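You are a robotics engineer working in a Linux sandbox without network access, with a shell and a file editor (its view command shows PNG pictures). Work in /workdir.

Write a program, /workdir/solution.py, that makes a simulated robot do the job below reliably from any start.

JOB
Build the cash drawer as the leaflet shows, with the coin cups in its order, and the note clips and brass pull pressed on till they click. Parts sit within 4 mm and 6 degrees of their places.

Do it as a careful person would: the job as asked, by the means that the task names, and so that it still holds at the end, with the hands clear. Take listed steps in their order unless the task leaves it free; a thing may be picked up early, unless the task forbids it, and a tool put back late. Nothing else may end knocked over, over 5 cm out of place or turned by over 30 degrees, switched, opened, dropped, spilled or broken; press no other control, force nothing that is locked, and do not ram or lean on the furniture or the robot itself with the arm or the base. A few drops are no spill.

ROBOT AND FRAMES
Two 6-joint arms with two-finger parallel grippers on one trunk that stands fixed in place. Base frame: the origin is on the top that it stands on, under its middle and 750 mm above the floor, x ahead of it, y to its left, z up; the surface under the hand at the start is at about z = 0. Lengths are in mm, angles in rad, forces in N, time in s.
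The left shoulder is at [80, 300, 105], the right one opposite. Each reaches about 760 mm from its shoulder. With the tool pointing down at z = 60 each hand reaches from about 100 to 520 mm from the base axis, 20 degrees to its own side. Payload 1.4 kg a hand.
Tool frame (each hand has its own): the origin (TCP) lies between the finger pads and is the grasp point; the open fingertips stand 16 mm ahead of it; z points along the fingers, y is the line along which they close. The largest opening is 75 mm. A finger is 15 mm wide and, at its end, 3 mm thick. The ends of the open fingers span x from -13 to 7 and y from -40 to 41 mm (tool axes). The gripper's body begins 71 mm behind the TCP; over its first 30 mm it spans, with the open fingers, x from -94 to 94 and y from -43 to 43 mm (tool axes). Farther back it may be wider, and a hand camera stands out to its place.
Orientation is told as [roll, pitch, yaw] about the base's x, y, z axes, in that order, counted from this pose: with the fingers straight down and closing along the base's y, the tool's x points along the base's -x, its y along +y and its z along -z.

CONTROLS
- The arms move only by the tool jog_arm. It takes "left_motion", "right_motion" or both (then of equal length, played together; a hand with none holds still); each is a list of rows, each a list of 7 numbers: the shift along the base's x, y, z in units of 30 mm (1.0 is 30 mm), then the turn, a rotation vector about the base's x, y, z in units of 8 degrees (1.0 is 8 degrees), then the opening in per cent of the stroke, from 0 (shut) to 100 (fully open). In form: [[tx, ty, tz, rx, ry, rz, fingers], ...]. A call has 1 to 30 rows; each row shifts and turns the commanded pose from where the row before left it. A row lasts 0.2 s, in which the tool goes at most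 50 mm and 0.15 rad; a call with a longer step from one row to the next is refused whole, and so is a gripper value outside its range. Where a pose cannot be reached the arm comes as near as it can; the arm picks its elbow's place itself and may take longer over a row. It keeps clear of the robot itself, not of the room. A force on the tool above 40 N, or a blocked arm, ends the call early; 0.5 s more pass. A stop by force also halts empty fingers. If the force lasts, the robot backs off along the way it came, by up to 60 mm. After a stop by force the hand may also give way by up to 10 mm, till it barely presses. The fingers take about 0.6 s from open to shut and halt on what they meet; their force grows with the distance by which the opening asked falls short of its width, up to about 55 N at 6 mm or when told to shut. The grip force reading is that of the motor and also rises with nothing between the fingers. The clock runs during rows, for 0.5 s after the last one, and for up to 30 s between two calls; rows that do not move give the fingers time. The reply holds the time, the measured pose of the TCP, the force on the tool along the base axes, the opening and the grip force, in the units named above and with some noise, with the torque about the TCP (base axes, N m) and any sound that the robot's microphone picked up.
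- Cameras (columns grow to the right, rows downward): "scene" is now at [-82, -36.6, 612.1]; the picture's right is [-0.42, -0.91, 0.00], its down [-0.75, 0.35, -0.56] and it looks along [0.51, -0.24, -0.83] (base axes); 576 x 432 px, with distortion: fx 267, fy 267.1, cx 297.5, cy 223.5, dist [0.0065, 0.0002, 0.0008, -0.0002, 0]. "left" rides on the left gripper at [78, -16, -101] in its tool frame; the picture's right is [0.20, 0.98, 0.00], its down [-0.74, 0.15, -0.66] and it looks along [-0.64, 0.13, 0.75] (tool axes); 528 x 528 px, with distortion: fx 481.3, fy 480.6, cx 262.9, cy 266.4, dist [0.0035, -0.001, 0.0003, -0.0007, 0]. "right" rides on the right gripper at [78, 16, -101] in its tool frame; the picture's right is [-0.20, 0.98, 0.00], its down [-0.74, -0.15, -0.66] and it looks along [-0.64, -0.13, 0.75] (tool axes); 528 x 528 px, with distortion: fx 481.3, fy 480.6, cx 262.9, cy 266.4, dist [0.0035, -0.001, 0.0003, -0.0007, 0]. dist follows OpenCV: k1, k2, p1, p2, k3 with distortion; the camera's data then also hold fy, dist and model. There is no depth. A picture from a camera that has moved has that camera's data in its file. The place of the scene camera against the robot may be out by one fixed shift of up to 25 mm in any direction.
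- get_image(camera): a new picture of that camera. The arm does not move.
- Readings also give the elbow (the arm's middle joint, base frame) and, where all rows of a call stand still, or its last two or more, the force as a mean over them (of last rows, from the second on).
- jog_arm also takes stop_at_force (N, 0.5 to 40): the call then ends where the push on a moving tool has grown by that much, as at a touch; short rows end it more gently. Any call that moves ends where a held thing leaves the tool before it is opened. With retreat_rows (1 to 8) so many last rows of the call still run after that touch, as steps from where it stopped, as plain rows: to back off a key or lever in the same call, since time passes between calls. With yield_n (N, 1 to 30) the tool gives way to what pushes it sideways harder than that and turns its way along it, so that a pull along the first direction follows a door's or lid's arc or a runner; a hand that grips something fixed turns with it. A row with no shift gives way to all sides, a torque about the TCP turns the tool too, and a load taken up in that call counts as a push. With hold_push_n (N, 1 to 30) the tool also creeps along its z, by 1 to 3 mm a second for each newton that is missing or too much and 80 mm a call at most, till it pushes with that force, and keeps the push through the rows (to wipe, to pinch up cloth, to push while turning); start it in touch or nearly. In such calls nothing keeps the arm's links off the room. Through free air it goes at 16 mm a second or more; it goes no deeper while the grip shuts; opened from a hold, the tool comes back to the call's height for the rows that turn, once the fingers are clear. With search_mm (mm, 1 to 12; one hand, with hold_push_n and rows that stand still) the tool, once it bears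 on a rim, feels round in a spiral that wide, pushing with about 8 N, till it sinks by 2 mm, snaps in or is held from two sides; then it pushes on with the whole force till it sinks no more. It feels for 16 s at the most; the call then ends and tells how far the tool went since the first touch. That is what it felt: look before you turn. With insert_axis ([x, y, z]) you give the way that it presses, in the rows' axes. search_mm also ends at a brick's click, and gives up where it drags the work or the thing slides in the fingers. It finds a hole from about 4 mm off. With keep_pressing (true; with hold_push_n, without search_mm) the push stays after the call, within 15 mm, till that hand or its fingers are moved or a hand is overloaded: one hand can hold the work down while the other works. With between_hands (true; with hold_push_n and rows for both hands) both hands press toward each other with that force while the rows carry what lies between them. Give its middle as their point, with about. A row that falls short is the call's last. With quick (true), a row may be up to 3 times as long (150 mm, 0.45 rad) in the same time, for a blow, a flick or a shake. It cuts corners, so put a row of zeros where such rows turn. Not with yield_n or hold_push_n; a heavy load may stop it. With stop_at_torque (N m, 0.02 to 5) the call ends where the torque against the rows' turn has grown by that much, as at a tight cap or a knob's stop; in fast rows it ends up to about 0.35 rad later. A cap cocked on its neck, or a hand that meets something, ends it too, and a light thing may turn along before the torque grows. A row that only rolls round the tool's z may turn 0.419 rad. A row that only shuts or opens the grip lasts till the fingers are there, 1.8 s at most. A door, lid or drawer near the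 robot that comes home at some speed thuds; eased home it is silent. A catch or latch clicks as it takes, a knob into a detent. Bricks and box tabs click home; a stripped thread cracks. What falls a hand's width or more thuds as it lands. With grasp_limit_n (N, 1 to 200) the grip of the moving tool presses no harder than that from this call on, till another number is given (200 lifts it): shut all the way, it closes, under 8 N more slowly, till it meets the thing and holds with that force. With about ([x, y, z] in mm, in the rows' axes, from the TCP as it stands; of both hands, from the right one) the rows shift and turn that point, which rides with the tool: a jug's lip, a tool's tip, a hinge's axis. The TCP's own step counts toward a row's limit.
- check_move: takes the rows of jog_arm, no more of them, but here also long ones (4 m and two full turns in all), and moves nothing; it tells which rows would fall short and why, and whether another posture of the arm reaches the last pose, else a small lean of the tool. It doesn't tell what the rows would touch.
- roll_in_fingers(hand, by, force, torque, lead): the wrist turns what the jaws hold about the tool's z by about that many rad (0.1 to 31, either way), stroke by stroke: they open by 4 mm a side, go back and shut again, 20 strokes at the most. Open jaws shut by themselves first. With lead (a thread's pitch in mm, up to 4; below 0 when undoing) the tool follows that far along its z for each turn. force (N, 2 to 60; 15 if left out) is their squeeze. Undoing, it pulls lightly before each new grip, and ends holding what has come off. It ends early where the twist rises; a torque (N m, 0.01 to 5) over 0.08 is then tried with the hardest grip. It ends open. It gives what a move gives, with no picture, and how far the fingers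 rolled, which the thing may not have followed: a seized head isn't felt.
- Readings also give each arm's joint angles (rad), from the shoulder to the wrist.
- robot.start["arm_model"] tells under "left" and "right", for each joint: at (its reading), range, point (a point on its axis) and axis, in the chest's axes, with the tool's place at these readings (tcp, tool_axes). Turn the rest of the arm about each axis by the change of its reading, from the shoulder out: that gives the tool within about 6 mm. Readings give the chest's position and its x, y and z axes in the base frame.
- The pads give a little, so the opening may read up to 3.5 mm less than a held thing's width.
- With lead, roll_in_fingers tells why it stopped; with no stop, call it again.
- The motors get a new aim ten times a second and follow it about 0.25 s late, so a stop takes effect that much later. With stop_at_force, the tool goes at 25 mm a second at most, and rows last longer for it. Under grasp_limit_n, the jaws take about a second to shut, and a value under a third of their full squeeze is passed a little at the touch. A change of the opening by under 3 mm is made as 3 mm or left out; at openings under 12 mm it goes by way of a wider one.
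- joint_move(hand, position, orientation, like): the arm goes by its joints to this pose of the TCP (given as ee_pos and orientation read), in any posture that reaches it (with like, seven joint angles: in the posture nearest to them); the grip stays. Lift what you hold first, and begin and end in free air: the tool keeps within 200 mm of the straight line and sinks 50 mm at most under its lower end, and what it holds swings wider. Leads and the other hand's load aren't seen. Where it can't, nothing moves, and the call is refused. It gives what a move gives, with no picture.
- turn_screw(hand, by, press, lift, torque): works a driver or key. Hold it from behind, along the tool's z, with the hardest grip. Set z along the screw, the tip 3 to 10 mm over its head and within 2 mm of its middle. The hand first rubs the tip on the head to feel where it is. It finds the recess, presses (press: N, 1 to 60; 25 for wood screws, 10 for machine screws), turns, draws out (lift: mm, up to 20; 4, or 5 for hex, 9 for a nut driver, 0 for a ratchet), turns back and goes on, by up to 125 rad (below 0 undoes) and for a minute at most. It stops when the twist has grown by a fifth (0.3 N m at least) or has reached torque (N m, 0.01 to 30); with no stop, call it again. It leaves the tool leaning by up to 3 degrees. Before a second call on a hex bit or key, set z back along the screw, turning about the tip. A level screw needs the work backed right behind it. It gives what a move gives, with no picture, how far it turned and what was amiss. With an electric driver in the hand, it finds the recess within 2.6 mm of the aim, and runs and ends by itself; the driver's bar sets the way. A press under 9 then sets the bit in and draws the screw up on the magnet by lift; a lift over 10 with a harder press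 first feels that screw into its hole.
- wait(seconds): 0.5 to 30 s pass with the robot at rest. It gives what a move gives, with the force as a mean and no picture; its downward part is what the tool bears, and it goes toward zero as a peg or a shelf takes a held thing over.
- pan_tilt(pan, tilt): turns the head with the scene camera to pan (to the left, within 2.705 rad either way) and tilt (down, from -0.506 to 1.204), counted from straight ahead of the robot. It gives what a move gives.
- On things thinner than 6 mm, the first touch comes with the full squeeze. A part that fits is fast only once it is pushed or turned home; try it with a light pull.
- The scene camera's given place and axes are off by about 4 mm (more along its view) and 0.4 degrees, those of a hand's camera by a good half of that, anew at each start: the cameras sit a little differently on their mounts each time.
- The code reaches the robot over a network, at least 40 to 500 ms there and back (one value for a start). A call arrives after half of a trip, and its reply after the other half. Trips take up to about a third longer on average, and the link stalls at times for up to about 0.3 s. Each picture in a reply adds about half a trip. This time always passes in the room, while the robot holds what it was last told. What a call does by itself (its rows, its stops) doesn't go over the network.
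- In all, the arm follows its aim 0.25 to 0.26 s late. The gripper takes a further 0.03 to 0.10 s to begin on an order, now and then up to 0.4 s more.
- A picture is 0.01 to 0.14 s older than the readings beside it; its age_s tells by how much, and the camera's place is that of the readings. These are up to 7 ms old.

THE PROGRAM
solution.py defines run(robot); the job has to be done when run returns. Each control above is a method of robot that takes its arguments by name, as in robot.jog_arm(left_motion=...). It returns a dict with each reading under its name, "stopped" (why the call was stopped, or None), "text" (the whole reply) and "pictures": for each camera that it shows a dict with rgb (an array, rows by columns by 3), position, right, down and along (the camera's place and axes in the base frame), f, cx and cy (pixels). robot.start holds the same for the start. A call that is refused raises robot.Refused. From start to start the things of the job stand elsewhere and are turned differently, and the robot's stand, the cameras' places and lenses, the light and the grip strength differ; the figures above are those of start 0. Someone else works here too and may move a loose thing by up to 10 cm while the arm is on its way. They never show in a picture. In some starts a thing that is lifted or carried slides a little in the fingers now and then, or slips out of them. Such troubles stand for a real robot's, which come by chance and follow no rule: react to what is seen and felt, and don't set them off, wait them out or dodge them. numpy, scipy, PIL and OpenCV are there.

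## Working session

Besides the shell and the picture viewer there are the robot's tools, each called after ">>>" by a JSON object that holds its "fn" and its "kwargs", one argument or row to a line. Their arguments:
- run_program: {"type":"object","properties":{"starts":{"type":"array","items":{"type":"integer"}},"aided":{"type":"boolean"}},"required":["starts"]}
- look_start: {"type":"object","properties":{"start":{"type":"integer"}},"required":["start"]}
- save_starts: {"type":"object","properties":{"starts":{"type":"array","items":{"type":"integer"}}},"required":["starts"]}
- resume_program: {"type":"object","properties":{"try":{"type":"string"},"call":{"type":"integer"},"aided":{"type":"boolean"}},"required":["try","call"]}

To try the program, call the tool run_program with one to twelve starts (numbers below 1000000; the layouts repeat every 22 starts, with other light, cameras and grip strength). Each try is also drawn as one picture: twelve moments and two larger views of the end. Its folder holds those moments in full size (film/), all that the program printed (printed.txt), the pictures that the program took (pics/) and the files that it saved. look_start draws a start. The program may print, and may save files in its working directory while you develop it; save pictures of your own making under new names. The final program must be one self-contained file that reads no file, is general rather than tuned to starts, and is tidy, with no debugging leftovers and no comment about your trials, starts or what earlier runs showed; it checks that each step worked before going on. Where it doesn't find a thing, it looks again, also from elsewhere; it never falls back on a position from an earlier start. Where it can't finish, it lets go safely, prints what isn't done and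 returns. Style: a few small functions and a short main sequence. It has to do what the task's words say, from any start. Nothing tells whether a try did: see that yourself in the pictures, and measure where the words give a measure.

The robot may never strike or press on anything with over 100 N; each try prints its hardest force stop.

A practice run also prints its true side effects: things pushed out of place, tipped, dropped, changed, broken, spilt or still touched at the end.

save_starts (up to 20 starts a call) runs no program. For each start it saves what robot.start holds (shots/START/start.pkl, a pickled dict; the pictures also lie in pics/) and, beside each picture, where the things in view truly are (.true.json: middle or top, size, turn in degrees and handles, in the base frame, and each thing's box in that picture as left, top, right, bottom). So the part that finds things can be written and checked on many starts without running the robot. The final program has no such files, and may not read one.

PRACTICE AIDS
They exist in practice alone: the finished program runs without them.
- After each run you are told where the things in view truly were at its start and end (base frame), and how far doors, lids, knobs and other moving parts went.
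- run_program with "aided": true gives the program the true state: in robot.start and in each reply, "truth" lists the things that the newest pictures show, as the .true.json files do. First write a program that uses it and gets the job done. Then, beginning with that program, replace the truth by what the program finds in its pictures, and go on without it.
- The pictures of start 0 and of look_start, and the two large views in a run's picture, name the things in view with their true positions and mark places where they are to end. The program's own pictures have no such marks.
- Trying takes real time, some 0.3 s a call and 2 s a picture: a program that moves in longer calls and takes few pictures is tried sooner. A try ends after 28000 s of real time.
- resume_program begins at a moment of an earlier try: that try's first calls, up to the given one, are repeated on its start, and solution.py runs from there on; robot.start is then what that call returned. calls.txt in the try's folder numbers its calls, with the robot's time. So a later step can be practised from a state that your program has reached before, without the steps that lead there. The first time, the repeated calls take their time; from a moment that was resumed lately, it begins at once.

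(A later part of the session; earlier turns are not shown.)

```bash
cd /workdir; ls; wc -l src/*.py; cat solution.py; cat build.py; cat dev.py
```

```text
__pycache__
ba.py
bfit.py
build.py
data.py
dev.py
e1.py
e2.py
ex.py
fake.py
geo.py
hd.py
kin.py
lag.py
lg.sh
mfit.py
mon.sh
mont.py
ms.py
old
ortho.py
ov.py
pics
runs
rv.py
shots
sol.py
solution.py
src
st.py
st2.py
start0
sub.py
t1.py
t10.py
t11.py
t12.py
t2.py
t3.py
t4.py
t5.py
t6.py
t7.py
t8.py
t9.py
tmp
vis.py
why.py
x1.py
x10.py
x11.py
x12.py
x13.py
x14.py
x15.py
x16.py
x17.py
x18.py
x19.py
x2.py
x3.py
x4.py
x5.py
x6.py
x7.py
x8.py
x9.py
z.py
  144 src/a_geometry.py
  164 src/b_parts.py
  308 src/c_arm.py
  254 src/d_vision.py
  201 src/e_world.py
  334 src/f_finding.py
  202 src/g_planning.py
  251 src/h_handling.py
  110 src/i_main.py
 1968 total
import sys; sys.path.insert(0,'/workdir')
from dev import main as run
import glob,sys
src=''.join(open(f).read() for f in sorted(glob.glob('/workdir/src/*.py')))
open('/workdir/sol.py','w').write(src)
if len(sys.argv)>1: open('/workdir/solution.py','w').write(src)
"""development wrapper: logging, checkpoints, truth"""
import os
os.environ.setdefault('OPENBLAS_NUM_THREADS','1')
import sys,pickle,time,io,copy,numpy as np,cv2
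import sol
from sol import *
np.set_printoptions(precision=2,suppress=True,linewidth=200)
REG={id(v):k for k,v in vars(sol).items() if k.isupper() and isinstance(v,(Kind,Shape))}
REG.update({id(g):'%s.grasps[%d]'%(k,i) for k,v in vars(sol).items() if k.isupper() and hasattr(v,'grasps') for i,g in enumerate(v.grasps)})
REG.update({id(v.shape):k+'.shape' for k,v in vars(sol).items() if k.isupper() and hasattr(v,'grasps')})
T0,CAP=time.time(),5400
class TimeUp(BaseException): pass
class Proxy:
    def __init__(s,robot,n=0): s._r=robot; s.start=robot.start; s.Refused=robot.Refused; s.n=n; s.truth=robot.start.get('truth'); s.t=0; s.pic=None
    def __getattr__(s,k):
        f=getattr(s._r,k)
        def g(**kw):
            if time.time()-T0>CAP or os.path.exists('/workdir/stop') or os.path.exists('stop'): raise TimeUp()
            try: r=f(**kw)
            except s.Refused as e: print('   REFUSED',k,s.n,e); s.n+=1; raise
            s.n+=1
            if isinstance(r,dict):
                if r.get('truth'): s.truth=r['truth']; s.truthn=s.n if k=='get_image' else 0
                s.t=r.get('time_s',s.t)
                if k=='get_image': s.pic=r['pictures'][kw['camera']]; s.picn=s.n; s.cam=kw['camera']
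                elif k in('jog_arm','joint_move'):
                    extra=[l for l in r['text'].split('\n') if l and not l.startswith(('left_','right_','left j','right j','chest','head','time_s'))]
                    if extra: print('   [%d] %s'%(s.n,' / '.join(extra)[:300]))
            return r
        return g
View.__getstate__=lambda s:{**vars(s),'maps':{}}
class P(pickle.Pickler):
    def persistent_id(s,o):
        if isinstance(o,Proxy): return 'robot'
        return REG.get(id(o))
def dump(o,f):
    with open(f,'wb') as h: P(h).dump(o)
def load(f,robot=None):
    class U(pickle.Unpickler):
        def persistent_load(s,k): return robot if k=='robot' else eval(k,vars(sol))
    return U(open(f,'rb')).load()
def overlay(view,bodies=None,scale=1):
    im=cv2.resize(view.rgb,None,fx=scale,fy=scale,interpolation=cv2.INTER_CUBIC)
    m=cv2.resize(view.open,None,fx=scale,fy=scale,interpolation=cv2.INTER_NEAREST)==0; im[m]=im[m]//2+[40,0,0]
    bodies=bodies or [n for n,_ in view.scene if isinstance(n,Body) and n.known]
    if bodies:
        o=view.outline(bodies,piece=8)
        for uv,t,w,b in zip(o.pixels,o.along,o.weight,o.body):
            p,q=[tuple(np.round(((uv+k*t*.55+.5)*scale-.5)*16).astype(int)) for k in(-1,1)]
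            cv2.line(im,p,q,(0,255,0) if bodies[b].sure else (255,0,255),1,cv2.LINE_AA,4)
    return im if view.size[0]!=view.size[1] else im[::-1,::-1]
S=SimpleNamespace(world=None,quiet=False)
_fit,_snap=sol.fit,World.snap
def snap(self,arm=None):
    v=_snap(self,arm); r=self.robot
    if isinstance(r,Proxy):
        pic=dict(r.pic); pic['rgb']=cv2.imencode('.png',pic['rgb'])[1]; v.n=r.n
        keep,self.overview=self.overview,None; dump((self,arm,pic),'v%04d.pkl'%r.n); self.overview=keep
    return v
def fit(view,bodies,*a,**k):
    t=time.time(); before=view.camera.pose; loc={b:b.local for b in bodies}; out=_fit(view,bodies,*a,**k)
    d=to_twist(inv(before)@view.camera.pose); n=getattr(view,'n',0)
    def moved(b):
        e=to_twist(inv(loc[b])@b.local); return '' if norm(e[:3])<.5 and norm(e[3:])<.01 else ' d%.1f/%.1f'%(norm(e[:3]),np.degrees(norm(e[3:])))
    if not S.quiet: print('  fit %d cam %.1fmm %.2fdeg %.1fs '%(n,norm(d[:3]),np.degrees(norm(d[3:])),time.time()-t)+', '.join('%s %.2f/%d%s'%(b.name[:7],s,w,moved(b)) for b,(s,w) in out.items() if w>1))
    if n and S.quiet!=2: cv2.imwrite('o%04d.jpg'%n,overlay(view)[...,::-1],[1,92])
    return out
sol.fit=fit; World.snap=snap
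def replay(f):
    """world and view as they were when the picture was taken"""
    class R:
        def get_image(s,camera): return {'pictures':{camera:pic}}
    w,arm,pic=load(f,R()); pic['rgb']=cv2.imdecode(pic['rgb'],1)
    return w,arm,_snap(w,arm)
def checkpoint(w,tag,extra=None):
    dump((w,extra),'ck%04d.pkl'%w.robot.n); print('CHECKPOINT',tag,w.robot.n,'t=%.0f'%w.robot.t)
def resume(robot,run,n):
    w,e=load('/workdir/runs/%s/ck%04d.pkl'%(run,n),Proxy(robot,n)); S.world=w
    return w,e
def show(T):
    return '(%.1f %.1f %.1f | %.2f %.2f %.2f)'%(*T[:3,3],*Rotation.from_matrix(T[:3,:3]).as_euler('xyz',degrees=True))
def calib(a):
    x=a.kalman.x; print(' ',a.side,'b',x[a.shift],'d',np.degrees(x[a.offset]),'k',x[a.scale]*100,'mount',x[a.camera.slots]*[1,1,1,57,57,57])
def truth_pose(t):
    T=pose(*t['centre'],yaw=t['yaw']+90); n=t['name']
    if 'cup' in n: return T@pose(z=-27)
    if 'clip' in n: return T@pose(39,0,17.5)
    if 'pull' in n: return T@pose(6.2,0,7)
    if 'divider' in n: return T@pose(yaw=-90)
    return T
def seed(w,things):
    """places from the truth"""
    by=lambda k:[t for t in things if k in t['name']]
    d=min(by('divider'),key=lambda t:t['centre'][0])['centre']; cx,cy=d[0]+69,d[1]+345
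    w.jig.lay(pose(cx,cy),[.01,.01,.01,0,0,0]); w.case.lay(pose(cx,cy),[.1,.1,.01,0,0,.02],w.jig); w.rack.lay(pose(cx+21,cy-345),[3,3,.01,0,0,.5]); w.holder.lay(pose(cx+127,cy+315),[3,3,.01,0,0,.5])
    w.leaflet.lay(pose(cx+180,cy-240),[1,1,0,0,0,1])
    for b,t in zip(w.boards,by('back')+by('rail')+by('divider')+by('front')):
        b.lay(truth_pose(t),[.7,2,.1,.1,1,.3],w.rack if abs(t['centre'][1]-cy+345)<10 and t['centre'][0]>cx-100 else None)
    for b,t in list(zip(w.cups,by('cup')))+list(zip(w.clips,by('clip')))+list(zip([w.pull],by('pull'))):
        T=truth_pose(t)
        if b.kind is CLIP and t['centre'][2]<16: T=pose(*t['centre'],yaw=t['yaw']+90)@pose(roll=90)@pose(39,0,17.5)
        b.lay(T,[4,4,.3,.3,.3,4])
    for b in w.bodies: b.sure=b.known

LOG=[]
_follow=Arm.follow
def follow(a,way,speed=40,force=np.zeros(3),still=1,free=False):
    q0=a.q
    try: out=_follow(a,way,speed,force,still,free)
    except Trouble: print('FOLLOW FAILED from',q0,'to',way[-1],'at',a.q,'cmd',a.command,show(a.pose)); raise
    return out
Arm.follow=follow
def wrap(name,before=None,after=None):
    f=getattr(sol,name)
    def g(*a,**k):
        if before: before(*a,**k)
        out=f(*a,**k)
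        if after: after(out,*a,**k)
        return out
    setattr(sol,name,g); globals()[name]=g
def off(w,p): return show(inv(w.case.pose@p.goal)@p.pose) if p.goal is not None else ''
def at(w): return '[%d]'%w.robot.n if isinstance(w.robot,Proxy) else ''
KEY={'back board':'back','cross rail':'rail','oak front':'front','brass pull':'pull','note clip':'clip','divider':'divider'}
def err(w,p):
    '''truth minus estimate, from the newest picture'''
    r=w.robot
    if not getattr(r,'truth',None) or getattr(r,'truthn',0)!=r.n: return ''
    ts=[t for t in r.truth if KEY.get(p.name,'cup') in t['name']]
    if not ts: return 'T none'
    t=min(ts,key=lambda t:norm(t['centre']-p.middle)); yaw=np.degrees(np.arctan2(p.pose[1,0],p.pose[0,0]))-(0 if p.kind is DIVIDER else 90)
    return 'T(%.1f %.1f %.1f|%.0f t%d) C(%.1f %.1f)'%(*(t['centre']-p.middle),(t['yaw']-yaw+90)%180-90,t['tilt'],w.case.pose[0,3]-339,(w.case.pose[1,3]+40)%50-25)
def timed(name,say):
    f=getattr(sol,name)
    def g(*a,**k):
        t=time.time(); out=f(*a,**k); print(say(out,*a,**k),'%.0fs'%(time.time()-t)); return out
    setattr(sol,name,g); globals()[name]=g
def tilt(T): return np.degrees(np.arccos(np.clip(-T[2,2],-1,1)))
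timed('next_leg',lambda l,w,p,aside=False:'LEG %s %s %s grasp %d tilt %.0f skew %d -> %s'%(p.name,'ASIDE'*aside,l.arm.side,[g is l.grasp for g in p.kind.grasps].index(True),tilt(p.pose@l.grasp.pose),[s is l.skew for s in SKEWS].index(True),'PASS '*bool(l.takers)+('home tilt %.0f'%tilt(w.case.pose@p.goal@(l.takers+[l.grasp])[0].pose) if l.place is None else show(l.place))))
wrap('look_at_load',None,lambda o,w,a:print('   in hand',at(w),show(a.load.local@a.grasp.pose),'off',off(w,a.load),err(w,a.load)))
wrap('hold',lambda a,p,g:print(' hold',at(a),'width',a.width,show(inv(p.pose@g.pose)@a.pose)))
wrap('work_in',None,lambda o,w,a:print('   WORKED to %.1f'%o,at(w),off(w,a.load)))
wrap('step_down',None,lambda o,w,a,s,d=9:print('   step',at(w),s,'top %.1f'%o[2],off(w,a.load),'F %.0f %.0f %.0f'%tuple(a.force),err(w,a.load)))
wrap('peck',lambda w,a,s,h:print('   peck',at(w),s))
wrap('come_over',None,lambda o,w,a,p,t:print('   over',at(w),err(w,p)))
wrap('find',lambda w,p:print('find',p.name,at(w)),lambda o,w,p:print('FOUND',p.name,at(w),show(p.pose)))
wrap('calibrate',None,lambda o,w,a:calib(a))
wrap('locate',lambda w,p:print('locate',p.name,at(w)),lambda o,w,p:print('LOCATED',p.name,at(w),show(p.pose)))
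wrap('confirm',None,lambda o,w,p:o or print(' NOT CONFIRMED',p.name,at(w)))
wrap('examine',lambda w,p,x,e:print(' examine',x,at(w)))
import traceback
wrap('recover',lambda w,p:(isinstance(sys.exc_info()[1],(Trouble,type(None))) or traceback.print_exc(file=sys.stdout),print('RECOVER',at(w),[(a.side,a.width,bool(a.load)) for a in w.arms]),dump((w,None),'tr%04d.pkl'%w.robot.n)))
wrap('pass_over',lambda w,a,o:print('PASS',at(w)),lambda r,w,a,o:print('PASSED',at(w),a.q,a.other.q))
wrap('meeting',None,lambda q,w,a,T,g,c=None:c or print('  meeting grasp %d %s'%([x is g for x in a.load.kind.grasps].index(True),q)))
wrap('read_leaflet',None,lambda o,w:(setattr(w,'read',True),print('LEAFLET',[c.colour for c in w.cups],at(w))))
wrap('has_moved',None,lambda o,w,v,p:o and print('HAS MOVED',p.name,at(w)))
wrap('get_ready',None,lambda o,w:checkpoint(w,'ready'))
wrap('advance',None,lambda o,w,p:p.fitted and checkpoint(w,'FITTED '+p.name))
wrap('fit_in',lambda w,a:setattr(S,'p',a.load),lambda o,w,a:print(' PLACED',at(w),S.p.sure,S.p.clicked,off(w,S.p),'%.1f'%norm(astray(w,S.p)).max(),err(w,S.p)))
_wp=sol.weigh_poses
def weigh_poses(w,v,p,*a):
    q=S.quiet; S.quiet=2
    try: tr=_wp(w,v,p,*a)
    finally: S.quiet=q
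    if tr and not q:
        second=max([x.score for x in tr if apart(p,x.pose,tr[0].pose)>10],default=0)
        print('  weigh %d %.2f/%d score %d rival %d'%(getattr(v,'n',0),tr[0].share,tr[0].weight,tr[0].score,second),show(tr[0].pose),'' if looks_right(w,v,p,tr[0].pose) else 'COLOUR')
    return tr
sol.weigh_poses=weigh_poses
_tp=sol.try_pose
def try_pose(*a,**k):
    q=S.quiet; S.quiet=2
    try: return _tp(*a,**k)
    finally: S.quiet=q
sol.try_pose=try_pose
_push=Arm.push
def push(a,force=0):
    _push(a,force)
    if force: print('   press',at(a),force,off(S.world,a.load) if a.load else show(a.pose),'F',a.force)
Arm.push=push
_travel=World.travel
def travel(w,a,goal,**k):
    try: return _travel(w,a,goal,**k)
    except Trouble as e:
        print('TRAVEL FAILED',e,at(w),a.side,a.q,show(a.pose),'->',goal,show(a.forward(goal)),'room',w.room(a,np.array([a.q,goal])))
        if isinstance(w.robot,Proxy): dump((w,a,goal),'travel%d.pkl'%w.robot.n)
        raise
World.travel=travel
_init=World.__init__
def init(w,r): _init(w,r); S.world=w
World.__init__=init
def main(robot):
    import traceback
    out=sys.stdout; sys.stdout=open('log.txt','w',buffering=1); t0=time.time()
    try:
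        if os.path.exists('/workdir/from.txt'):
            r,f=open('/workdir/from.txt').read().split(); robot=Proxy(robot,int(f[2:])); w,_=load('/workdir/runs/%s/%s.pkl'%(r,f),robot); S.world=w
            sol.World=lambda r:w; sol.get_ready=lambda w:0
            for b in w.bodies: b.patience=26
            if f[:2]=='tr': recover(w,[p for p in w.parts if not p.fitted][0])
            if hasattr(w,'read'): sol.read_leaflet=lambda w:0
        else: robot=Proxy(robot)
        if os.path.exists('/workdir/hook.py'): exec(open('/workdir/hook.py').read(),globals())
        sol.run(robot)
    except TimeUp: print('TIME UP')
    except Exception: traceback.print_exc(file=sys.stdout)
    print('END t=%.0f calls=%d real=%.0f cpu=%.0f'%(robot.t,robot.n,time.time()-t0,time.process_time()))
    sys.stdout=out; print(''.join(open('log.txt').readlines()[-2:]))
```

```bash
cd /workdir; cat src/a_geometry.py src/b_parts.py src/c_arm.py
```

```text
"""Builds the cash drawer of the leaflet with two arms.

Every thing is a solid model whose edges are matched to the camera pictures. One Kalman filter
holds the places of all things, the cameras and the errors of the arms. Lengths are in mm.
"""
import itertools
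import re
from contextlib import suppress
from functools import lru_cache
from types import SimpleNamespace

import cv2
import numpy as np
from scipy.optimize import linear_sum_assignment
from scipy.spatial import ConvexHull
from scipy.spatial.transform import Rotation


class Trouble(Exception):
    """A step did not work."""


class Lost(Trouble):
    """A part is nowhere to be seen."""


class Stopped(Trouble):
    """The robot ended a move early."""


# ---------------------------------------------------------------- poses and solids

def pose(x=0, y=0, z=0, roll=0, pitch=0, yaw=0):
    """A 4x4 pose from a place and angles in degrees."""
    T = np.eye(4)
    T[:3, :3] = Rotation.from_euler('xyz', [roll, pitch, yaw], degrees=True).as_matrix()
    T[:3, 3] = x, y, z
    return T


def from_twist(twist):
    """Poses from shifts and rotation vectors."""
    twist = np.array(twist, float)
    T = np.broadcast_to(np.eye(4), twist.shape[:-1] + (4, 4)).copy()
    T[..., :3, :3] = Rotation.from_rotvec(twist[..., 3:]).as_matrix()
    T[..., :3, 3] = twist[..., :3]
    return T


def to_twist(T):
    return np.r_[T[:3, 3], Rotation.from_matrix(T[:3, :3]).as_rotvec()]


def inv(T):
    return np.linalg.inv(T)


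def turn_between(T, other):
    """The angle between two poses, in degrees."""
    return np.degrees(norm(to_twist(inv(T) @ other)[3:]))


def apply(T, points):
    return np.asarray(points, float) @ np.swapaxes(T[..., :3, :3], -1, -2) + T[..., None, :3, 3]


def skew(v):
    return np.cross(np.eye(3), v)


def adjoint(T):
    R = T[:3, :3]
    return np.block([[R, skew(T[:3, 3]) @ R], [np.zeros((3, 3)), R]])


def norm(v):
    return np.linalg.norm(v, axis=-1)


def box(x0, x1, y0, y1, z0, z1):
    return np.array(list(itertools.product((x0, x1), (y0, y1), (z0, z1))), float)


def rod(a, b, radius, sides=8):
    a, b = np.array(a, float), np.array(b, float)
    u, v = np.linalg.svd([b - a])[2][1:]
    turn = np.arange(sides)[:, None] * 2 * np.pi / sides
    ring = radius * (u * np.cos(turn) + v * np.sin(turn))
    return np.r_[a + ring, b + ring]


def mirrored(*solids):
    return [np.array(solid) * [1, side, 1] for solid in solids for side in (1, -1)]


class Shape:
    """A union of convex solids, with flat marks drawn on it."""

    def __init__(self, solids, marks=()):
        self.solids = [np.array(corners, float) for corners in solids]
        self.planes, edges = [], []
        for corners in self.solids:
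            planes = ConvexHull(corners).equations
            planes = planes[np.unique(planes.round(3) + 0.0, axis=0, return_index=True)[1]]
            on = (np.abs(corners @ planes[:, :3].T + planes[:, 3]) < 0.02).astype(int)
            self.planes.append(planes)
            edges += list(corners[np.argwhere(np.triu(on @ on.T, 1) >= 2)])
        self.solid_edges = len(edges)
        for mark in marks:
            edges += list(np.stack([mark, np.roll(mark, 1, axis=0)], axis=1))
        self.edges = np.array(edges, float)
        self.corners = np.vstack(self.solids)
        self.middle = (self.corners.min(0) + self.corners.max(0)) / 2
        self.radius = norm(self.corners - self.middle).max()
        self.skins = {}

    def edge_pieces(self, step):
        """Middles and half-lengths of pieces of the edges, and the edge that each is on."""
        start, run = self.edges[:, 0], self.edges[:, 1] - self.edges[:, 0]
        count = np.maximum(1, np.round(norm(run) / step)).astype(int)
        edge = np.repeat(np.arange(len(count)), count)
        share = (np.concatenate([np.arange(n) for n in count]) + 0.5) / count[edge]
        return start[edge] + run[edge] * share[:, None], (run / count[:, None])[edge] / 2, edge

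    def gap(self, points, far=30.0):
        """Distance of points from the shape, negative inside it and at most `far`."""
        gaps = np.full(points.shape[:-1], far)
        near = (np.abs(points - self.middle) < np.ptp(self.corners, axis=0) / 2 + far).all(-1)
        if near.any():
            gaps[near] = np.min([(planes[:, :3] @ points[near].T + planes[:, 3:]).max(0) for planes in self.planes], 0)
        return np.minimum(gaps, far)

    def skin(self, step):
        """Points all over the surface, about a step apart."""
        if step not in self.skins:
            points = [self.corners]
            for corners in self.solids:
                for a, b, c in corners[ConvexHull(corners).simplices]:
                    n = int(max(norm([a - b, b - c, c - a])) / step * 1.5) + 1
                    i, j = np.nonzero(np.add.outer(np.arange(n + 1), np.arange(n + 1)) <= n)
                    points.append(a + np.outer(i / n, b - a) + np.outer(j / n, c - a))
            points = np.vstack(points)
            self.skins[step] = points[np.unique(np.floor(points / step), axis=0, return_index=True)[1]]
        return self.skins[step]


# ---------------------------------------------------------------- the things of the job
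# In each thing's own frame x points to the drawer's back, y to its left and z up.

def case_shape():
    def tail(z, x, neck, wide):
        return [[-103.5, 141 + s * neck, z] for s in (1, -1)] + [[x, 141 + s * wide, z] for s in (1, -1)]
    return Shape([box(-103.5, 111.5, -140, 140, 0, 8)] + mirrored(
        box(-103.5, 111.5, 140, 147, 0, 60), box(-103.5, -45.8, 135, 140, 8, 60),
        box(-39.2, 86.65, 135, 140, 8, 60), box(99.35, 111.5, 135, 140, 8, 60),
        tail(0, -111.5, 4, 6) + tail(56, -111.5, 4, 6), tail(56, -111.5, 4, 6) + tail(60, -108.4, 2.4, 4.4)))


def rack_shape():
    teeth = (-112, -94), (-86, -56), (-48, -18), (-10, 21), (35, 70), (90, 112.5)
    return Shape([box(-112, 112.5, -94, 94, 0, 6)] + mirrored(*(box(*tooth, 71, 85, 6, 16.8) for tooth in teeth)))


def back_shape():
    holes = [box(-3.15, 3.15, y - 3.15, y + 3.15, 26, 26)[[0, 2, 6, 4]] for y in (-92, 0, 92)]
    return Shape([box(-2.1, 6, -139, 139, -26, 26), box(-6, -2.1, -42.7, 42.7, -26, 26)]
                 + mirrored(box(-6, -2.1, 49.3, 139, -26, 26)), holes)


def slab(axis, half, *outline):
    """A prism from an outline in the upright plane along x (axis 0) or y (axis 1)."""
    return [[(u, v, z), (v, u, z)][axis] for u, z in outline for v in (half, -half)]


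def rail_shape():
    middle = slab(1, 3, (-42.5, -0.5), (42.5, -0.5), (42.5, 14), (41, 17), (-41, 17), (-42.5, 14))
    return Shape([box(-3, 3, -139, 139, -17, -0.5), middle]
                 + mirrored(slab(1, 3, (49.5, -0.5), (139, -0.5), (139, 17), (51, 17), (49.5, 14))))


def divider_shape():
    return Shape([slab(0, 3, (-96.5, -5.7), (-39.55, -5.7), (-39.55, -20), (-41.05, -23), (-96.5, -23)),
                  slab(0, 3, (96.5, -5.7), (-32.45, -5.7), (-32.45, -20), (-30.95, -23), (96.5, -23)),
                  box(-96.5, 96.5, -3, 3, -5.7, 11), slab(0, 3, (-28, 11), (96.5, 11), (96.5, 23), (-12, 23))])


def front_shape():
    sockets = [box(9, 9, y - 4.5, y + 4.5, -35, 19)[[0, 1, 3, 2]] for y in (-141, 141)]
    keyhole = rod([-9, 0, 0], [-10, 0, 0], 9, 12)[:12]
    return Shape([box(-9, 9, -158, 158, -35, 30)] + mirrored(box(-9, 9, 25.7, 158, 30, 35)), sockets + [keyhole])


def cup_shape():
    def ring(a, b, cut, z):
        half = np.array([[a, b - cut, z], [a - cut, b, z], [cut - a, b, z], [-a, b - cut, z]])
        return np.r_[half, half * [-1, -1, 1]]
    rings = [ring(28, 21, 3, 30), ring(26, 19, 2, 30), ring(26.7, 19, 3, 0), ring(24.7, 17, 2, 0)]
    walls = [np.vstack([r[[i - 1, i]] for r in rings]) for i in range(8)]
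    return Shape(walls + [np.r_[rings[3], ring(24.7, 17, 2, 2)], box(25, 28, -14.2, 14.2, 30, 54)])


def clip_shape():
    head = np.r_[box(-6.5, 6.5, -12, 12, 1.5, 17.1), box(-5.6, 5.6, -12.9, 12.9, 1.5, 17.1), box(-5.6, 5.6, -12, 12, 0.6, 18)]
    peg = np.r_[box(-2.9, 2.9, -2.9, 2.9, -7.3, 0.6), box(-1.5, 1.5, -1.5, 1.5, -10.4, -10.4)[::2]]
    wire = [-6.5, 9.1, 8.2], [-21.1, 9.1, 7.3], [-81.7, 9.1, -46.1]
    return Shape([head, peg, rod([-81.7, -12.8, -46.1], [-81.7, 12.8, -46.1], 3.9, 12)]
                 + mirrored(rod(*wire[:2], 0.8, 4), rod(*wire[1:], 0.8, 4)))


def pull_shape():
    return Shape([box(-11.6, 11.6, -25, 25, 0, 2.2), box(9.2, 11.6, -25, 25, -16.3, 0),
                  box(-11.6, -9.2, -25, 25, -14.1, 0), box(-24, -9.2, -25, 25, -16.3, -14.1)])


def leaflet_shape():
    cells = [box(0, 0, y, y + 102, z, z + 89) for y in (-204, -102, 0, 102) for z in (96, 185)]
    cells += [box(0, 0, y, y + 204, 7, 96) for y in (-204, 0)]
    return Shape([apply(LEAFLET_FACE, box(0, 2, -213.5, 213.5, 0, 304))], [apply(LEAFLET_FACE, c[[0, 1, 3, 2]]) for c in cells])


@lru_cache(maxsize=None)
def finger_shape(opening, grow=0.0):
    def section(z, x0, x1, inner, outer):
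        return [[x, opening / 2 + y, z] for x in (x0 - grow, x1 + grow) for y in (inner - grow / 4, outer + grow)]
    cuts = [section(15.5 + grow, -5, 5.6, 0, 2.6), section(-14.5, -26, 6, 0, 7.2),
            section(-36, -50, 6.2, 1.2, 16), section(-51, -95, 6.3, 2, 21.5), section(-70, -95, 6.3, 2, 24)]
    slider = box(-95, 10, -opening / 2 - 25, opening / 2 + 25, -80, -65)
    return Shape(mirrored(*(a + b for a, b in zip(cuts, cuts[1:]))) + [slider])


def grasps(place, width, tilts, shifts=(0,), back=0, cost=0.0, seats=True, squeeze=200):
    """Grasps that close along the y of `place` and come down its z, tilted about y, shifted along x and drawn back.

    seats: whether the part can be fitted with them; squeeze: the most that the fingers may press, in N.
    """
    return [SimpleNamespace(pose=place @ pose(shift, pitch=tilt) @ pose(z=back, yaw=flip) @ TOOL_DOWN, width=width,
                            cost=cost + (shift / 25) ** 2, seats=seats, squeeze=squeeze)
            for tilt in tilts for shift in shifts for flip in (0, 180)]


def side_grasps(places, width, depth, shifts=(0,), squeeze=200):
    """Grasps for a part that has fallen over, with the fingertips going `depth` past each place."""
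    backs = {tilt: 15.5 + (5.6 * abs(np.sin(np.radians(tilt))) - depth) / np.cos(np.radians(tilt)) for tilt in range(-30, 31, 15)}
    return [grasp for place in places for tilt, back in backs.items()
            for grasp in grasps(place, width, [tilt], shifts, back, seats=False, squeeze=squeeze)]


def both_sides(place):
    return [place @ side for side in ON_SIDES]


class Kind:
    """A sort of thing.

    rests: the ways it can lie on the table, the upright one first; propped: ways it may lie on something.
    entry: the height over its place at which it first meets the drawer; slack: the x at which it has most room there, and farther in.
    lumps: the solids that bear its colour, if not all.
    """

    def __init__(self, shape, weight=0.0, holds=(), rests=(), entry=0, propped=(), lumps=(), slack=(0, 0), clicks=False):
        self.shape, self.weight, self.grasps, self.entry, self.slack, self.clicks = shape, weight, holds, entry, slack, clicks
        self.rests, self.propped = [pose(z=-apply(rest, shape.corners)[:, 2].min()) @ rest for rest in rests], list(propped)
        self.lumps = [shape.solids[k] for k in lumps] or [shape.corners]
        self.painted = Shape([shape.solids[k] for k in lumps] or shape.solids)


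TOOL_DOWN = pose(pitch=180)
LEAFLET_FACE = pose(pitch=32.3)
LEANS = range(-24, 25, 8)
UPRIGHT, ON_SIDES, ON_ENDS = [pose()], [pose(roll=90), pose(roll=-90)], [pose(pitch=90), pose(pitch=-90)]
JIG = Kind(Shape([box(112.8, 127.8, -69.5, 69.5, 0, 11.5), box(-119.5, -104.5, -69.5, 69.5, 0, 5.4)]
                 + mirrored(box(-68.3, 68.3, 148.1, 163.1, 0, 11.5))))
CASE = Kind(case_shape())
RACK = Kind(rack_shape())
HOLDER = Kind(Shape([box(-7, 7, -70, 70, 0, 51), box(-58, -42, -134.5, -79.5, 0, 30)]))
LEAFLET = Kind(leaflet_shape())
BACK = Kind(back_shape(), 1.1,
            grasps(pose(z=12, yaw=90), 12, LEANS, (-20, 0, 20)) + side_grasps(both_sides(pose(yaw=90)), 52, 4, (-20, 20)),
            UPRIGHT + ON_ENDS, 52)
RAIL = Kind(rail_shape(), 0.35,
            grasps(pose(z=6, yaw=90), 6, LEANS, (-20, 0, 20)) + side_grasps(both_sides(pose(yaw=90)), 34, 2.3, (-20, 20)),
            UPRIGHT + ON_ENDS, 52)
DIVIDER = Kind(divider_shape(), 0.3, grasps(pose(-16, z=10), 6, LEANS, (0, 8)) + side_grasps(both_sides(pose(28)), 46, 2.3),
               UPRIGHT + ON_SIDES, 52, slack=(0.5, 2.5))
FRONT = Kind(front_shape(), 2.7,
             grasps(pose(z=16, yaw=90), 18, LEANS, (-15, 0, 15)) + side_grasps(both_sides(pose(z=-2.5, yaw=90)), 65, 6, (-17, 17)),
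             UPRIGHT + ON_ENDS, 54, slack=(-0.8, -0.6))
CUP = Kind(cup_shape(), 0.15,
           grasps(pose(26.5, z=52, yaw=90), 3, LEANS) + grasps(pose(26.5, z=52, yaw=90), 3, (-48, -36, 36, 48), cost=2, seats=False)
           + grasps(pose(z=26), 43, range(-45, 46, 15), cost=4, seats=False, squeeze=20)
           + side_grasps(both_sides(pose(z=12, pitch=90)), 55, 0, squeeze=20)
           + side_grasps([pose(z=12, pitch=pitch) for pitch in (90, 180, -90)], 40, 2, squeeze=20),
           UPRIGHT + ON_SIDES + ON_ENDS + [pose(pitch=204)], 68)
CLIP = Kind(clip_shape(), 0.15,
            grasps(pose(z=19), 25.6, range(-40, 33, 8)) + side_grasps(both_sides(pose(-81.7, 0, -46.1, pitch=-41)), 7.8, 7)
            + side_grasps([pose(-81.7, 0, -46.1, pitch=-25.7)], 25.6, 2),
            [pose(pitch=25.7)] + ON_SIDES + [pose(pitch=219)], 10.4, [pose(z=50)], lumps=(0, 2), slack=(1.2, 1.2), clicks=True)
PULL = Kind(pull_shape(), 0.4,
            grasps(pose(z=5, yaw=90), 23.2, range(-40, 41, 8), (-12, 0, 12)) + grasps(pose(-5, z=4), 50, LEANS, cost=2)
            + side_grasps([pose(-8, z=-5, pitch=180), pose(z=-3, pitch=-90)], 50, 6) + side_grasps(both_sides(pose(z=-3, pitch=90)), 23.2, -16),
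            UPRIGHT + ON_ENDS[:1] + [pose(pitch=180), pose(pitch=-53)] + ON_SIDES, 21.3, [pose(z=32)], clicks=True)

HAND = Shape([box(-95, 12, -44, 44, -101, -71), rod([-44, 0, -101], [-44, 0, -190], 40), box(68, 104, -34, 34, -128, -92),
              box(-10, 68, -24, 24, -145, -105)])
DRAWER = Shape([box(-140, 128, -165, 165, 0, 76)])
STAND = Shape([rod([0, 0, 0], [0, 0, 25], 55), rod([0, 0, 0], [-135, 0, 560], 30)] + mirrored(box(22, 98, 196, 404, 0, 3)))
BENCHES = Shape([box(158, 600, 62, 1200, 70, 101), box(240, 600, 62, 1200, 0, 190),
                 box(100, 155, 420, 1200, 0, 44), box(62, 155, 390, 1200, 0, 18)])


# ---------------------------------------------------------------- the filter

class Filter:
    """Kalman filter over small corrections to all poses and calibrations."""

    SIZE = 192

    def __init__(self):
        self.x, self.cov, self.used = np.zeros(self.SIZE), np.zeros((self.SIZE, self.SIZE)), 0

    def add(self, sigma):
        slots = slice(self.used, self.used + len(sigma))
        self.used = slots.stop
        self.reset(slots, np.diag(np.square(sigma)))
        return slots
< truncated lines 326-331 >
..., error, sigma):
        """Takes in that a quantity, which depends on the state by `slope`, is `error` more than was thought."""
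        link = self.cov @ slope
        gain = link / (slope @ link + sigma ** 2)
        self.x, self.cov = self.x + gain * error, self.cov - np.outer(gain, link)

    def fade(self, slots, keep, sigma):
        """Lets a passing error forget its past."""
        self.x[slots] *= keep
        self.cov[slots] *= keep
        self.cov[:, slots] *= keep
        self.cov[slots, slots] += np.eye(slots.stop - slots.start) * sigma ** 2 * (1 - keep ** 2)


def spread(sigma, about=np.eye(4)):
    """Covariance of a pose from doubts (mm, degrees) along the axes of a frame that rides on it."""
    A = adjoint(about) * np.r_[sigma[:3], np.radians(sigma[3:])]
    return A @ A.T


class Node:
    """An estimated pose, in the world or on a parent."""

    def __init__(self, kalman):
        self.kalman, self.slots = kalman, kalman.add(np.zeros(6))
        self.base, self.parent = np.eye(4), None

    def put(self, local, cov, parent=None):
        self.base, self.parent = local, parent
        self.kalman.reset(self.slots, cov)
        return self

    def doubt(self, cov):
        self.kalman.cov[self.slots, self.slots] += cov

    @property
    def local(self):
        return self.base @ from_twist(self.kalman.x[self.slots])

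    @property
    def pose(self):
        return self.parent.pose @ self.local if self.parent else self.local

    def jacobian(self):
        J = adjoint(inv(self.local)) @ self.parent.jacobian() if self.parent else np.zeros((6, Filter.SIZE))
        J[:, self.slots] += np.eye(6)
        return J


# ---------------------------------------------------------------- the arms

JOINTS = [0, 1, 3, 4, 5, 6]
STIFFNESS = np.array([80, 80, 80, 10, 10, 10]) * 1000.0
PLAY = 0.0025
ORIGIN = SimpleNamespace(pose=np.eye(4))


def picture_pose(picture):
    u, _, v = np.linalg.svd(np.array([picture[key] for key in ('right', 'down', 'along')], float).T)
    T = pose(*picture['position'])
    T[:3, :3] = u @ v
    return T


class Arm:
    """Kinematics, calibration and motion of one arm. `q` is read, `command` is what was asked."""

    def __init__(self, robot, side, kalman):
        self.robot, self.side, self.kalman = robot, side, kalman
        model, chest = robot.start['arm_model'][side], np.array(robot.start['chest position'])
        self.home, self.limits, axes, points = (np.array(model[key])[JOINTS] for key in ('at', 'range', 'axis', 'point'))
        self.limits += np.outer([0.012] * 5 + [0.035], [1, -1])  # the robot shifts an aim that is at a joint's end
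        self.limits[2, 0] = 0.45  # a straighter elbow loses control of the reach
        self.axes, self.points = axes / norm(axes)[:, None], points + chest
        self.column = Shape([rod(self.points[0] * [1, 1, 0], self.points[0] * [1, 1, 0] + [0, 0, 415], 55)])
        self.screws = np.zeros((6, 4, 4))
        for screw, axis, point in zip(self.screws, self.axes, self.points):
            screw[:3] = np.c_[skew(axis), np.cross(point, axis)]
        self.tool = pose(*(model['tcp'] + chest))
        self.tool[:3, :3] = Rotation.from_matrix(np.transpose(model['tool_axes'])).as_matrix()
        self.usual = np.array([0, 0.3, 1.5, 1.25, 1.57, 0])
        self.shift, self.offset, self.scale, self.play = (kalman.add(np.zeros(n)) for n in (3, 6, 6, 6))
        self.forget()
        self.lags, self.sense = np.array([[0] * 6, [4, 14, 11, 11, 11, 10], [-5, -20, -16, -11, -11, -11]]) / 1000, np.zeros(6, int)
        self.q, self.load, self.grasp, self.other, self.clicked = self.home, None, None, None, False
        self.read(robot.start)
        self.command, self.grip, self.squeeze = self.q, min(100, self.width / 0.75), 200
        self.mount = inv(self.forward(self.q, raw=True)) @ picture_pose(robot.start['pictures'][side])
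        self.camera = Node(kalman).put(self.mount, spread([1.5, 1.5, 2, 0.25, 0.25, 0.25]), self)

    def forget(self):
        """Starts the calibration afresh: the joints may be out by degrees, yet the tool by millimetres only."""
        link = np.eye(21)
        link[:3, 3:9] = -self.rates(self.usual, raw=True)[1][:3]
        link *= [7, 7, 6, 0.02, 0.02, 0.03, 0.06, 0.05, 0.05, 0.004, 0.012, 0.008, 0.008, 0.004, 0.004] + [PLAY] * 6
        self.kalman.reset(slice(self.shift.start, self.play.stop), link @ link.T)

    def chain(self, q, raw=False):
        """Tool poses, joint axes and points on them; with the calibration unless raw."""
        x = self.kalman.x * (not raw)
        turn = q + x[self.offset] + x[self.play] + x[self.scale] * (q - self.usual) - self.home
        T, axes, points = pose(*x[self.shift]), [], []
        for j, screw in enumerate(self.screws):
            angle = turn[..., j, None, None]
            T = T @ (np.eye(4) + np.sin(angle) * screw + (1 - np.cos(angle)) * (screw @ screw))
            axes.append(T[..., :3, :3] @ self.axes[j])
            points.append(T[..., :3, :3] @ self.points[j] + T[..., :3, 3])
        return T @ self.tool, np.stack(axes, -2), np.stack(points, -2)

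    def forward(self, q, raw=False):
        return self.chain(q, raw)[0]

    def rates(self, q, raw=False):
        """Tool poses, and the tool's speed and spin for each joint."""
        T, axes, points = self.chain(q, raw)
        return T, np.concatenate([np.cross(axes, T[..., None, :3, 3] - points), axes], -1).swapaxes(-1, -2)

    @property
    def pose(self):
        return self.forward(self.q)

    def jacobian(self):
        T, rates = self.rates(self.q)
        J = np.zeros((6, Filter.SIZE))
        J[:3, self.shift] = np.eye(3)
        J[:, self.offset] = J[:, self.play] = rates
        J[:, self.scale] = rates * (self.q - self.usual)
        return np.kron(np.eye(2), T[:3, :3].T) @ J

    def first_guess(self, T):
        q = np.broadcast_to(self.usual, T.shape[:-2] + (6,)).copy()
        wrist = T[..., :3, 3] - 165 * T[..., :3, 2] - self.points[0]
        q[..., 0] = np.arctan2(wrist[..., 1], wrist[..., 0]) * self.axes[0, 2]
        R = inv(self.forward(q)) @ T
        twist = np.arctan2(R[..., 1, 0] - R[..., 0, 1], R[..., 0, 0] + R[..., 1, 1])
        q[..., 5] = twist * (self.axes[5] @ self.tool[:3, 2])
        return q

    def solve(self, T, q=None, margin=0.025, lever=200, raw=False):
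        """Joint angles nearest to tool poses, and the miss in mm; a radian counts as `lever` mm."""
        q = self.first_guess(T) if q is None else np.broadcast_to(q, T.shape[:-2] + (6,))
        low, high = self.limits[:, 0] + margin, self.limits[:, 1] - margin
        for _ in range(16):
            now, J = self.rates(q, raw)
            turn = np.cross(now[..., :3, :3], T[..., :3, :3], axis=-2).sum(-1) / 2
            error = np.concatenate([T[..., :3, 3] - now[..., :3, 3], turn * lever], -1)[..., None]
            J[..., 3:, :] *= lever
            free = np.ones(q.shape, bool)
            for _ in range(2):
                A = (J * free[..., None, :]).swapaxes(-1, -2)
                step = np.linalg.solve(A @ A.swapaxes(-1, -2) + np.eye(6) * lever ** 2 / 400, A @ error)[..., 0]
                free &= ~((q >= high) & (step > 0) | (q <= low) & (step < 0))
            q = np.clip(q + step / np.maximum(1, np.abs(step).max(-1, keepdims=True) / 0.45), low, high)
            if np.abs(step).max() < 1e-4:
                break
        miss = self.forward(q, raw) - T
        return q, np.sqrt((miss[..., :3, 3] ** 2).sum(-1) + (miss[..., :3, :3] ** 2).sum((-1, -2)) * lever ** 2 / 2)

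    def read(self, reply):
        told = pose(*reply[self.side + '_ee_pos'], *np.degrees(reply[self.side + '_orientation'])) @ TOOL_DOWN
        q = self.solve(told, np.array(reply[self.side + '_joint angles'])[JOINTS], margin=-0.2, raw=True)[0]
        self.kalman.fade(self.play, np.exp(-np.abs(q - self.q).sum() / 1.2), PLAY)
        self.q, self.width = q, reply[self.side + '_grip_width']
        self.force = np.array(reply[self.side + '_wrist_force'])

    def send(self, commands, **options):
        """Plays joint commands as rows, rounded as the robot rounds them, and listens for what clicks home or pops out."""
        for first in range(0, len(commands), 30):
            batch = np.clip(commands[first:first + 30], *self.limits.T)
            T = self.forward(np.vstack([self.command, batch]), raw=True)
            turns = Rotation.from_matrix(T[1:, :3, :3] @ T[:-1, :3, :3].swapaxes(1, 2)).as_rotvec(degrees=True)
            shifts, turns = np.diff(T[:, :3, 3].round(1), axis=0), np.diff(turns.cumsum(0).round(2), axis=0, prepend=0)
            rows = np.c_[shifts / 30, turns / 8, np.full(len(batch), self.grip)]
            try:
                reply = self.robot.jog_arm(**{self.side + '_motion': rows.tolist()}, **options)
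            except self.robot.Refused as refusal:
                raise Trouble(f'a move was refused: {refusal}') from refusal
            self.read(reply)
            self.other.read(reply)
            self.command = self.q + self.lag(self.sense) if 'out of reach' in reply['text'] else batch[-1]
            for sound in re.findall('click|snap|pop', reply['text']):
                self.clicked = sound != 'pop'
            if reply['stopped']:
                self.command = self.q
                raise Stopped(f'the {self.side} arm was stopped: {reply["stopped"]}')
            if self.load and not self.grips():
                raise Trouble('it slipped out of the fingers')

    def anchor(self, q):
        """Goes by the joints to angles close by, after which the robot's aim is known exactly."""
        T = self.forward(q, raw=True)
        turn = Rotation.from_matrix((T @ inv(TOOL_DOWN))[:3, :3]).as_euler('xyz')
        with suppress(self.robot.Refused):
            self.read(self.robot.joint_move(hand=self.side, position=T[:3, 3].tolist(), orientation=turn.tolist(),
                                            like=np.insert(q, 2, 0).tolist()))
            self.command = q

    def grips(self):
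        """Whether the opening is that of the last grasp."""
        return max(1, self.grasp.width - 4) < self.width < self.grasp.width + 2

    def follow(self, way, speed=40, force=np.zeros(3), still=1, free=False):
        """Moves through joint angles, at most `speed` mm a row, leading each joint by its lag.

        A move that is `free` of all touch has to arrive, and teaches the lags.
        """
        way = np.vstack([self.q, way])
        way = way[np.r_[True, norm(np.diff(way, axis=0))[:-1] > 0.002, True]]
        way = np.delete(way, -2, 0) if len(way) > 2 and norm(way[-1] - way[-2]) < 0.002 else way
        T = self.forward(way)
        steps = np.diff(way, axis=0)
        rows = np.maximum(norm(np.diff(T[:, :3, 3], axis=0)) / speed, norm(steps) / min(0.1, speed / 300))
        clock = np.r_[0, np.cumsum(rows + 1e-9)]
        count = int(clock[-1]) + 2
        share = np.arange(1, count + 1) / count
        ease = min(1.0, 2.5 / count) / (2 * np.pi)
        times = (share - ease * np.sin(2 * np.pi * share)) * clock[-1]
        path = np.array([np.interp(times, clock, angles) for angles in way.T]).T
        commands, force = [], force + [0, 0, self.load.kind.weight if self.load else 0]
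        for q, step in zip(path, steps[np.clip(np.searchsorted(clock, times) - 1, 0, len(steps) - 1)]):
            self.sense = np.sign(step).astype(int) * (np.ptp(way, axis=0) > 0.002)
            commands.append(q + self.lag(self.sense) + self.rates(q)[1][:3].T @ force / STIFFNESS)
        self.send(self.evened(commands + commands[-1:] * still))
        if free:
            miss = way[-1] - self.q
            if np.abs(miss).max() > 0.08:
                raise Trouble(f'the {self.side} arm was held back')
            self.lags[self.sense, range(6)] += 0.2 * np.clip(miss, -0.012, 0.012) * (steps[-3:].sum(0) * self.sense > 0.005)

    def push(self, force=0):
        """Bears down with a force from where the tool is; with none, it eases off."""
        self.follow([self.q], force=np.array([0, 0, -force]), still=2)

    def lag(self, sense):
        """How far each joint trails its command when it turns this way."""
        return self.lags[sense, range(6)]

    def evened(self, commands):
        """Halves steps that are too long for a row."""
        path = np.vstack([self.command, commands])
        while True:
            T = self.forward(path, raw=True)
            shifts, turns = norm(np.diff(T[:, :3, 3], axis=0)), np.linalg.norm(np.diff(T[:, :3, :3], axis=0), axis=(1, 2)) / np.sqrt(2)
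            k = np.nonzero((shifts > 48) | (turns > 0.14) | (norm(np.diff(path, axis=0)) > 0.3))[0]
            if not len(k):
                return path[1:]
            path = np.insert(path, k + 1, (path[k] + path[k + 1]) / 2, axis=0)

    def line(self, T, speed=20, **options):
        """Moves the tool straight to a pose, or as near as the joints allow."""
        start = self.pose
        shift, turn = T[:3, 3] - start[:3, 3], to_twist(inv(start) @ T)[3:]
        share = np.linspace(0, 1, int(max(norm(shift) / 12, norm(turn) / 0.1)) + 2)[1:, None]
        poses = start @ from_twist(share * np.r_[0, 0, 0, turn])
        poses[:, :3, 3] += share * shift
        self.follow(self.solve(poses, self.q, margin=0.012, lever=100)[0], speed, **options)

    def settle(self, T, within=1.5, tries=3):
        """Nudges the joints till the tool reads as at the pose."""
        goal = self.solve(T, self.q, margin=0.012, lever=100)[0]
        for _ in range(tries):
            error = np.clip(goal - self.q, -0.04, 0.04)
            if norm(self.rates(self.q)[1] @ error * [1, 1, 0.6, 100, 100, 100]) < within:
                return
            sense = np.sign(error).astype(int) * (np.abs(error) > 0.002)
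            lead = np.where(sense == self.sense, np.clip(self.command - self.q, -0.04, 0.04), self.lag(sense))
            command = np.where(sense, self.q + 0.8 * error + lead, self.command)
            self.sense = np.where(sense, sense, self.sense)
            self.send(self.evened([(self.command + command) / 2, command]))

    def open(self, width, squeeze=200):
        """Sets the opening in mm and the limit of the grip's force, and waits for the fingers."""
        options = {} if squeeze == self.squeeze else {'grasp_limit_n': squeeze}
        self.grip, self.squeeze = float(np.clip(width / 0.75, 0, 100)), squeeze
        self.send([self.command] * 3, **options)

    def links(self, q):
        """Shoulder, elbow, the forearm's end and the wrist."""
        return self.chain(q)[2][..., 1:5, :]

    def solids(self):
        """The arm as it stands, as (node, shape) pairs."""
        joints = self.links(self.q)
        rods = [rod(a - (b - a) * 30 / norm(b - a), b + (b - a) * 30 / norm(b - a), 45) for a, b in zip(joints, joints[1:])]
        foot = rod(self.points[0] * [1, 1, 0], self.points[0] + [0, 0, 80], 55)
        return [(ORIGIN, Shape(rods + [foot])), (self, HAND), (self, finger_shape(round(self.width), 1.5))]
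```

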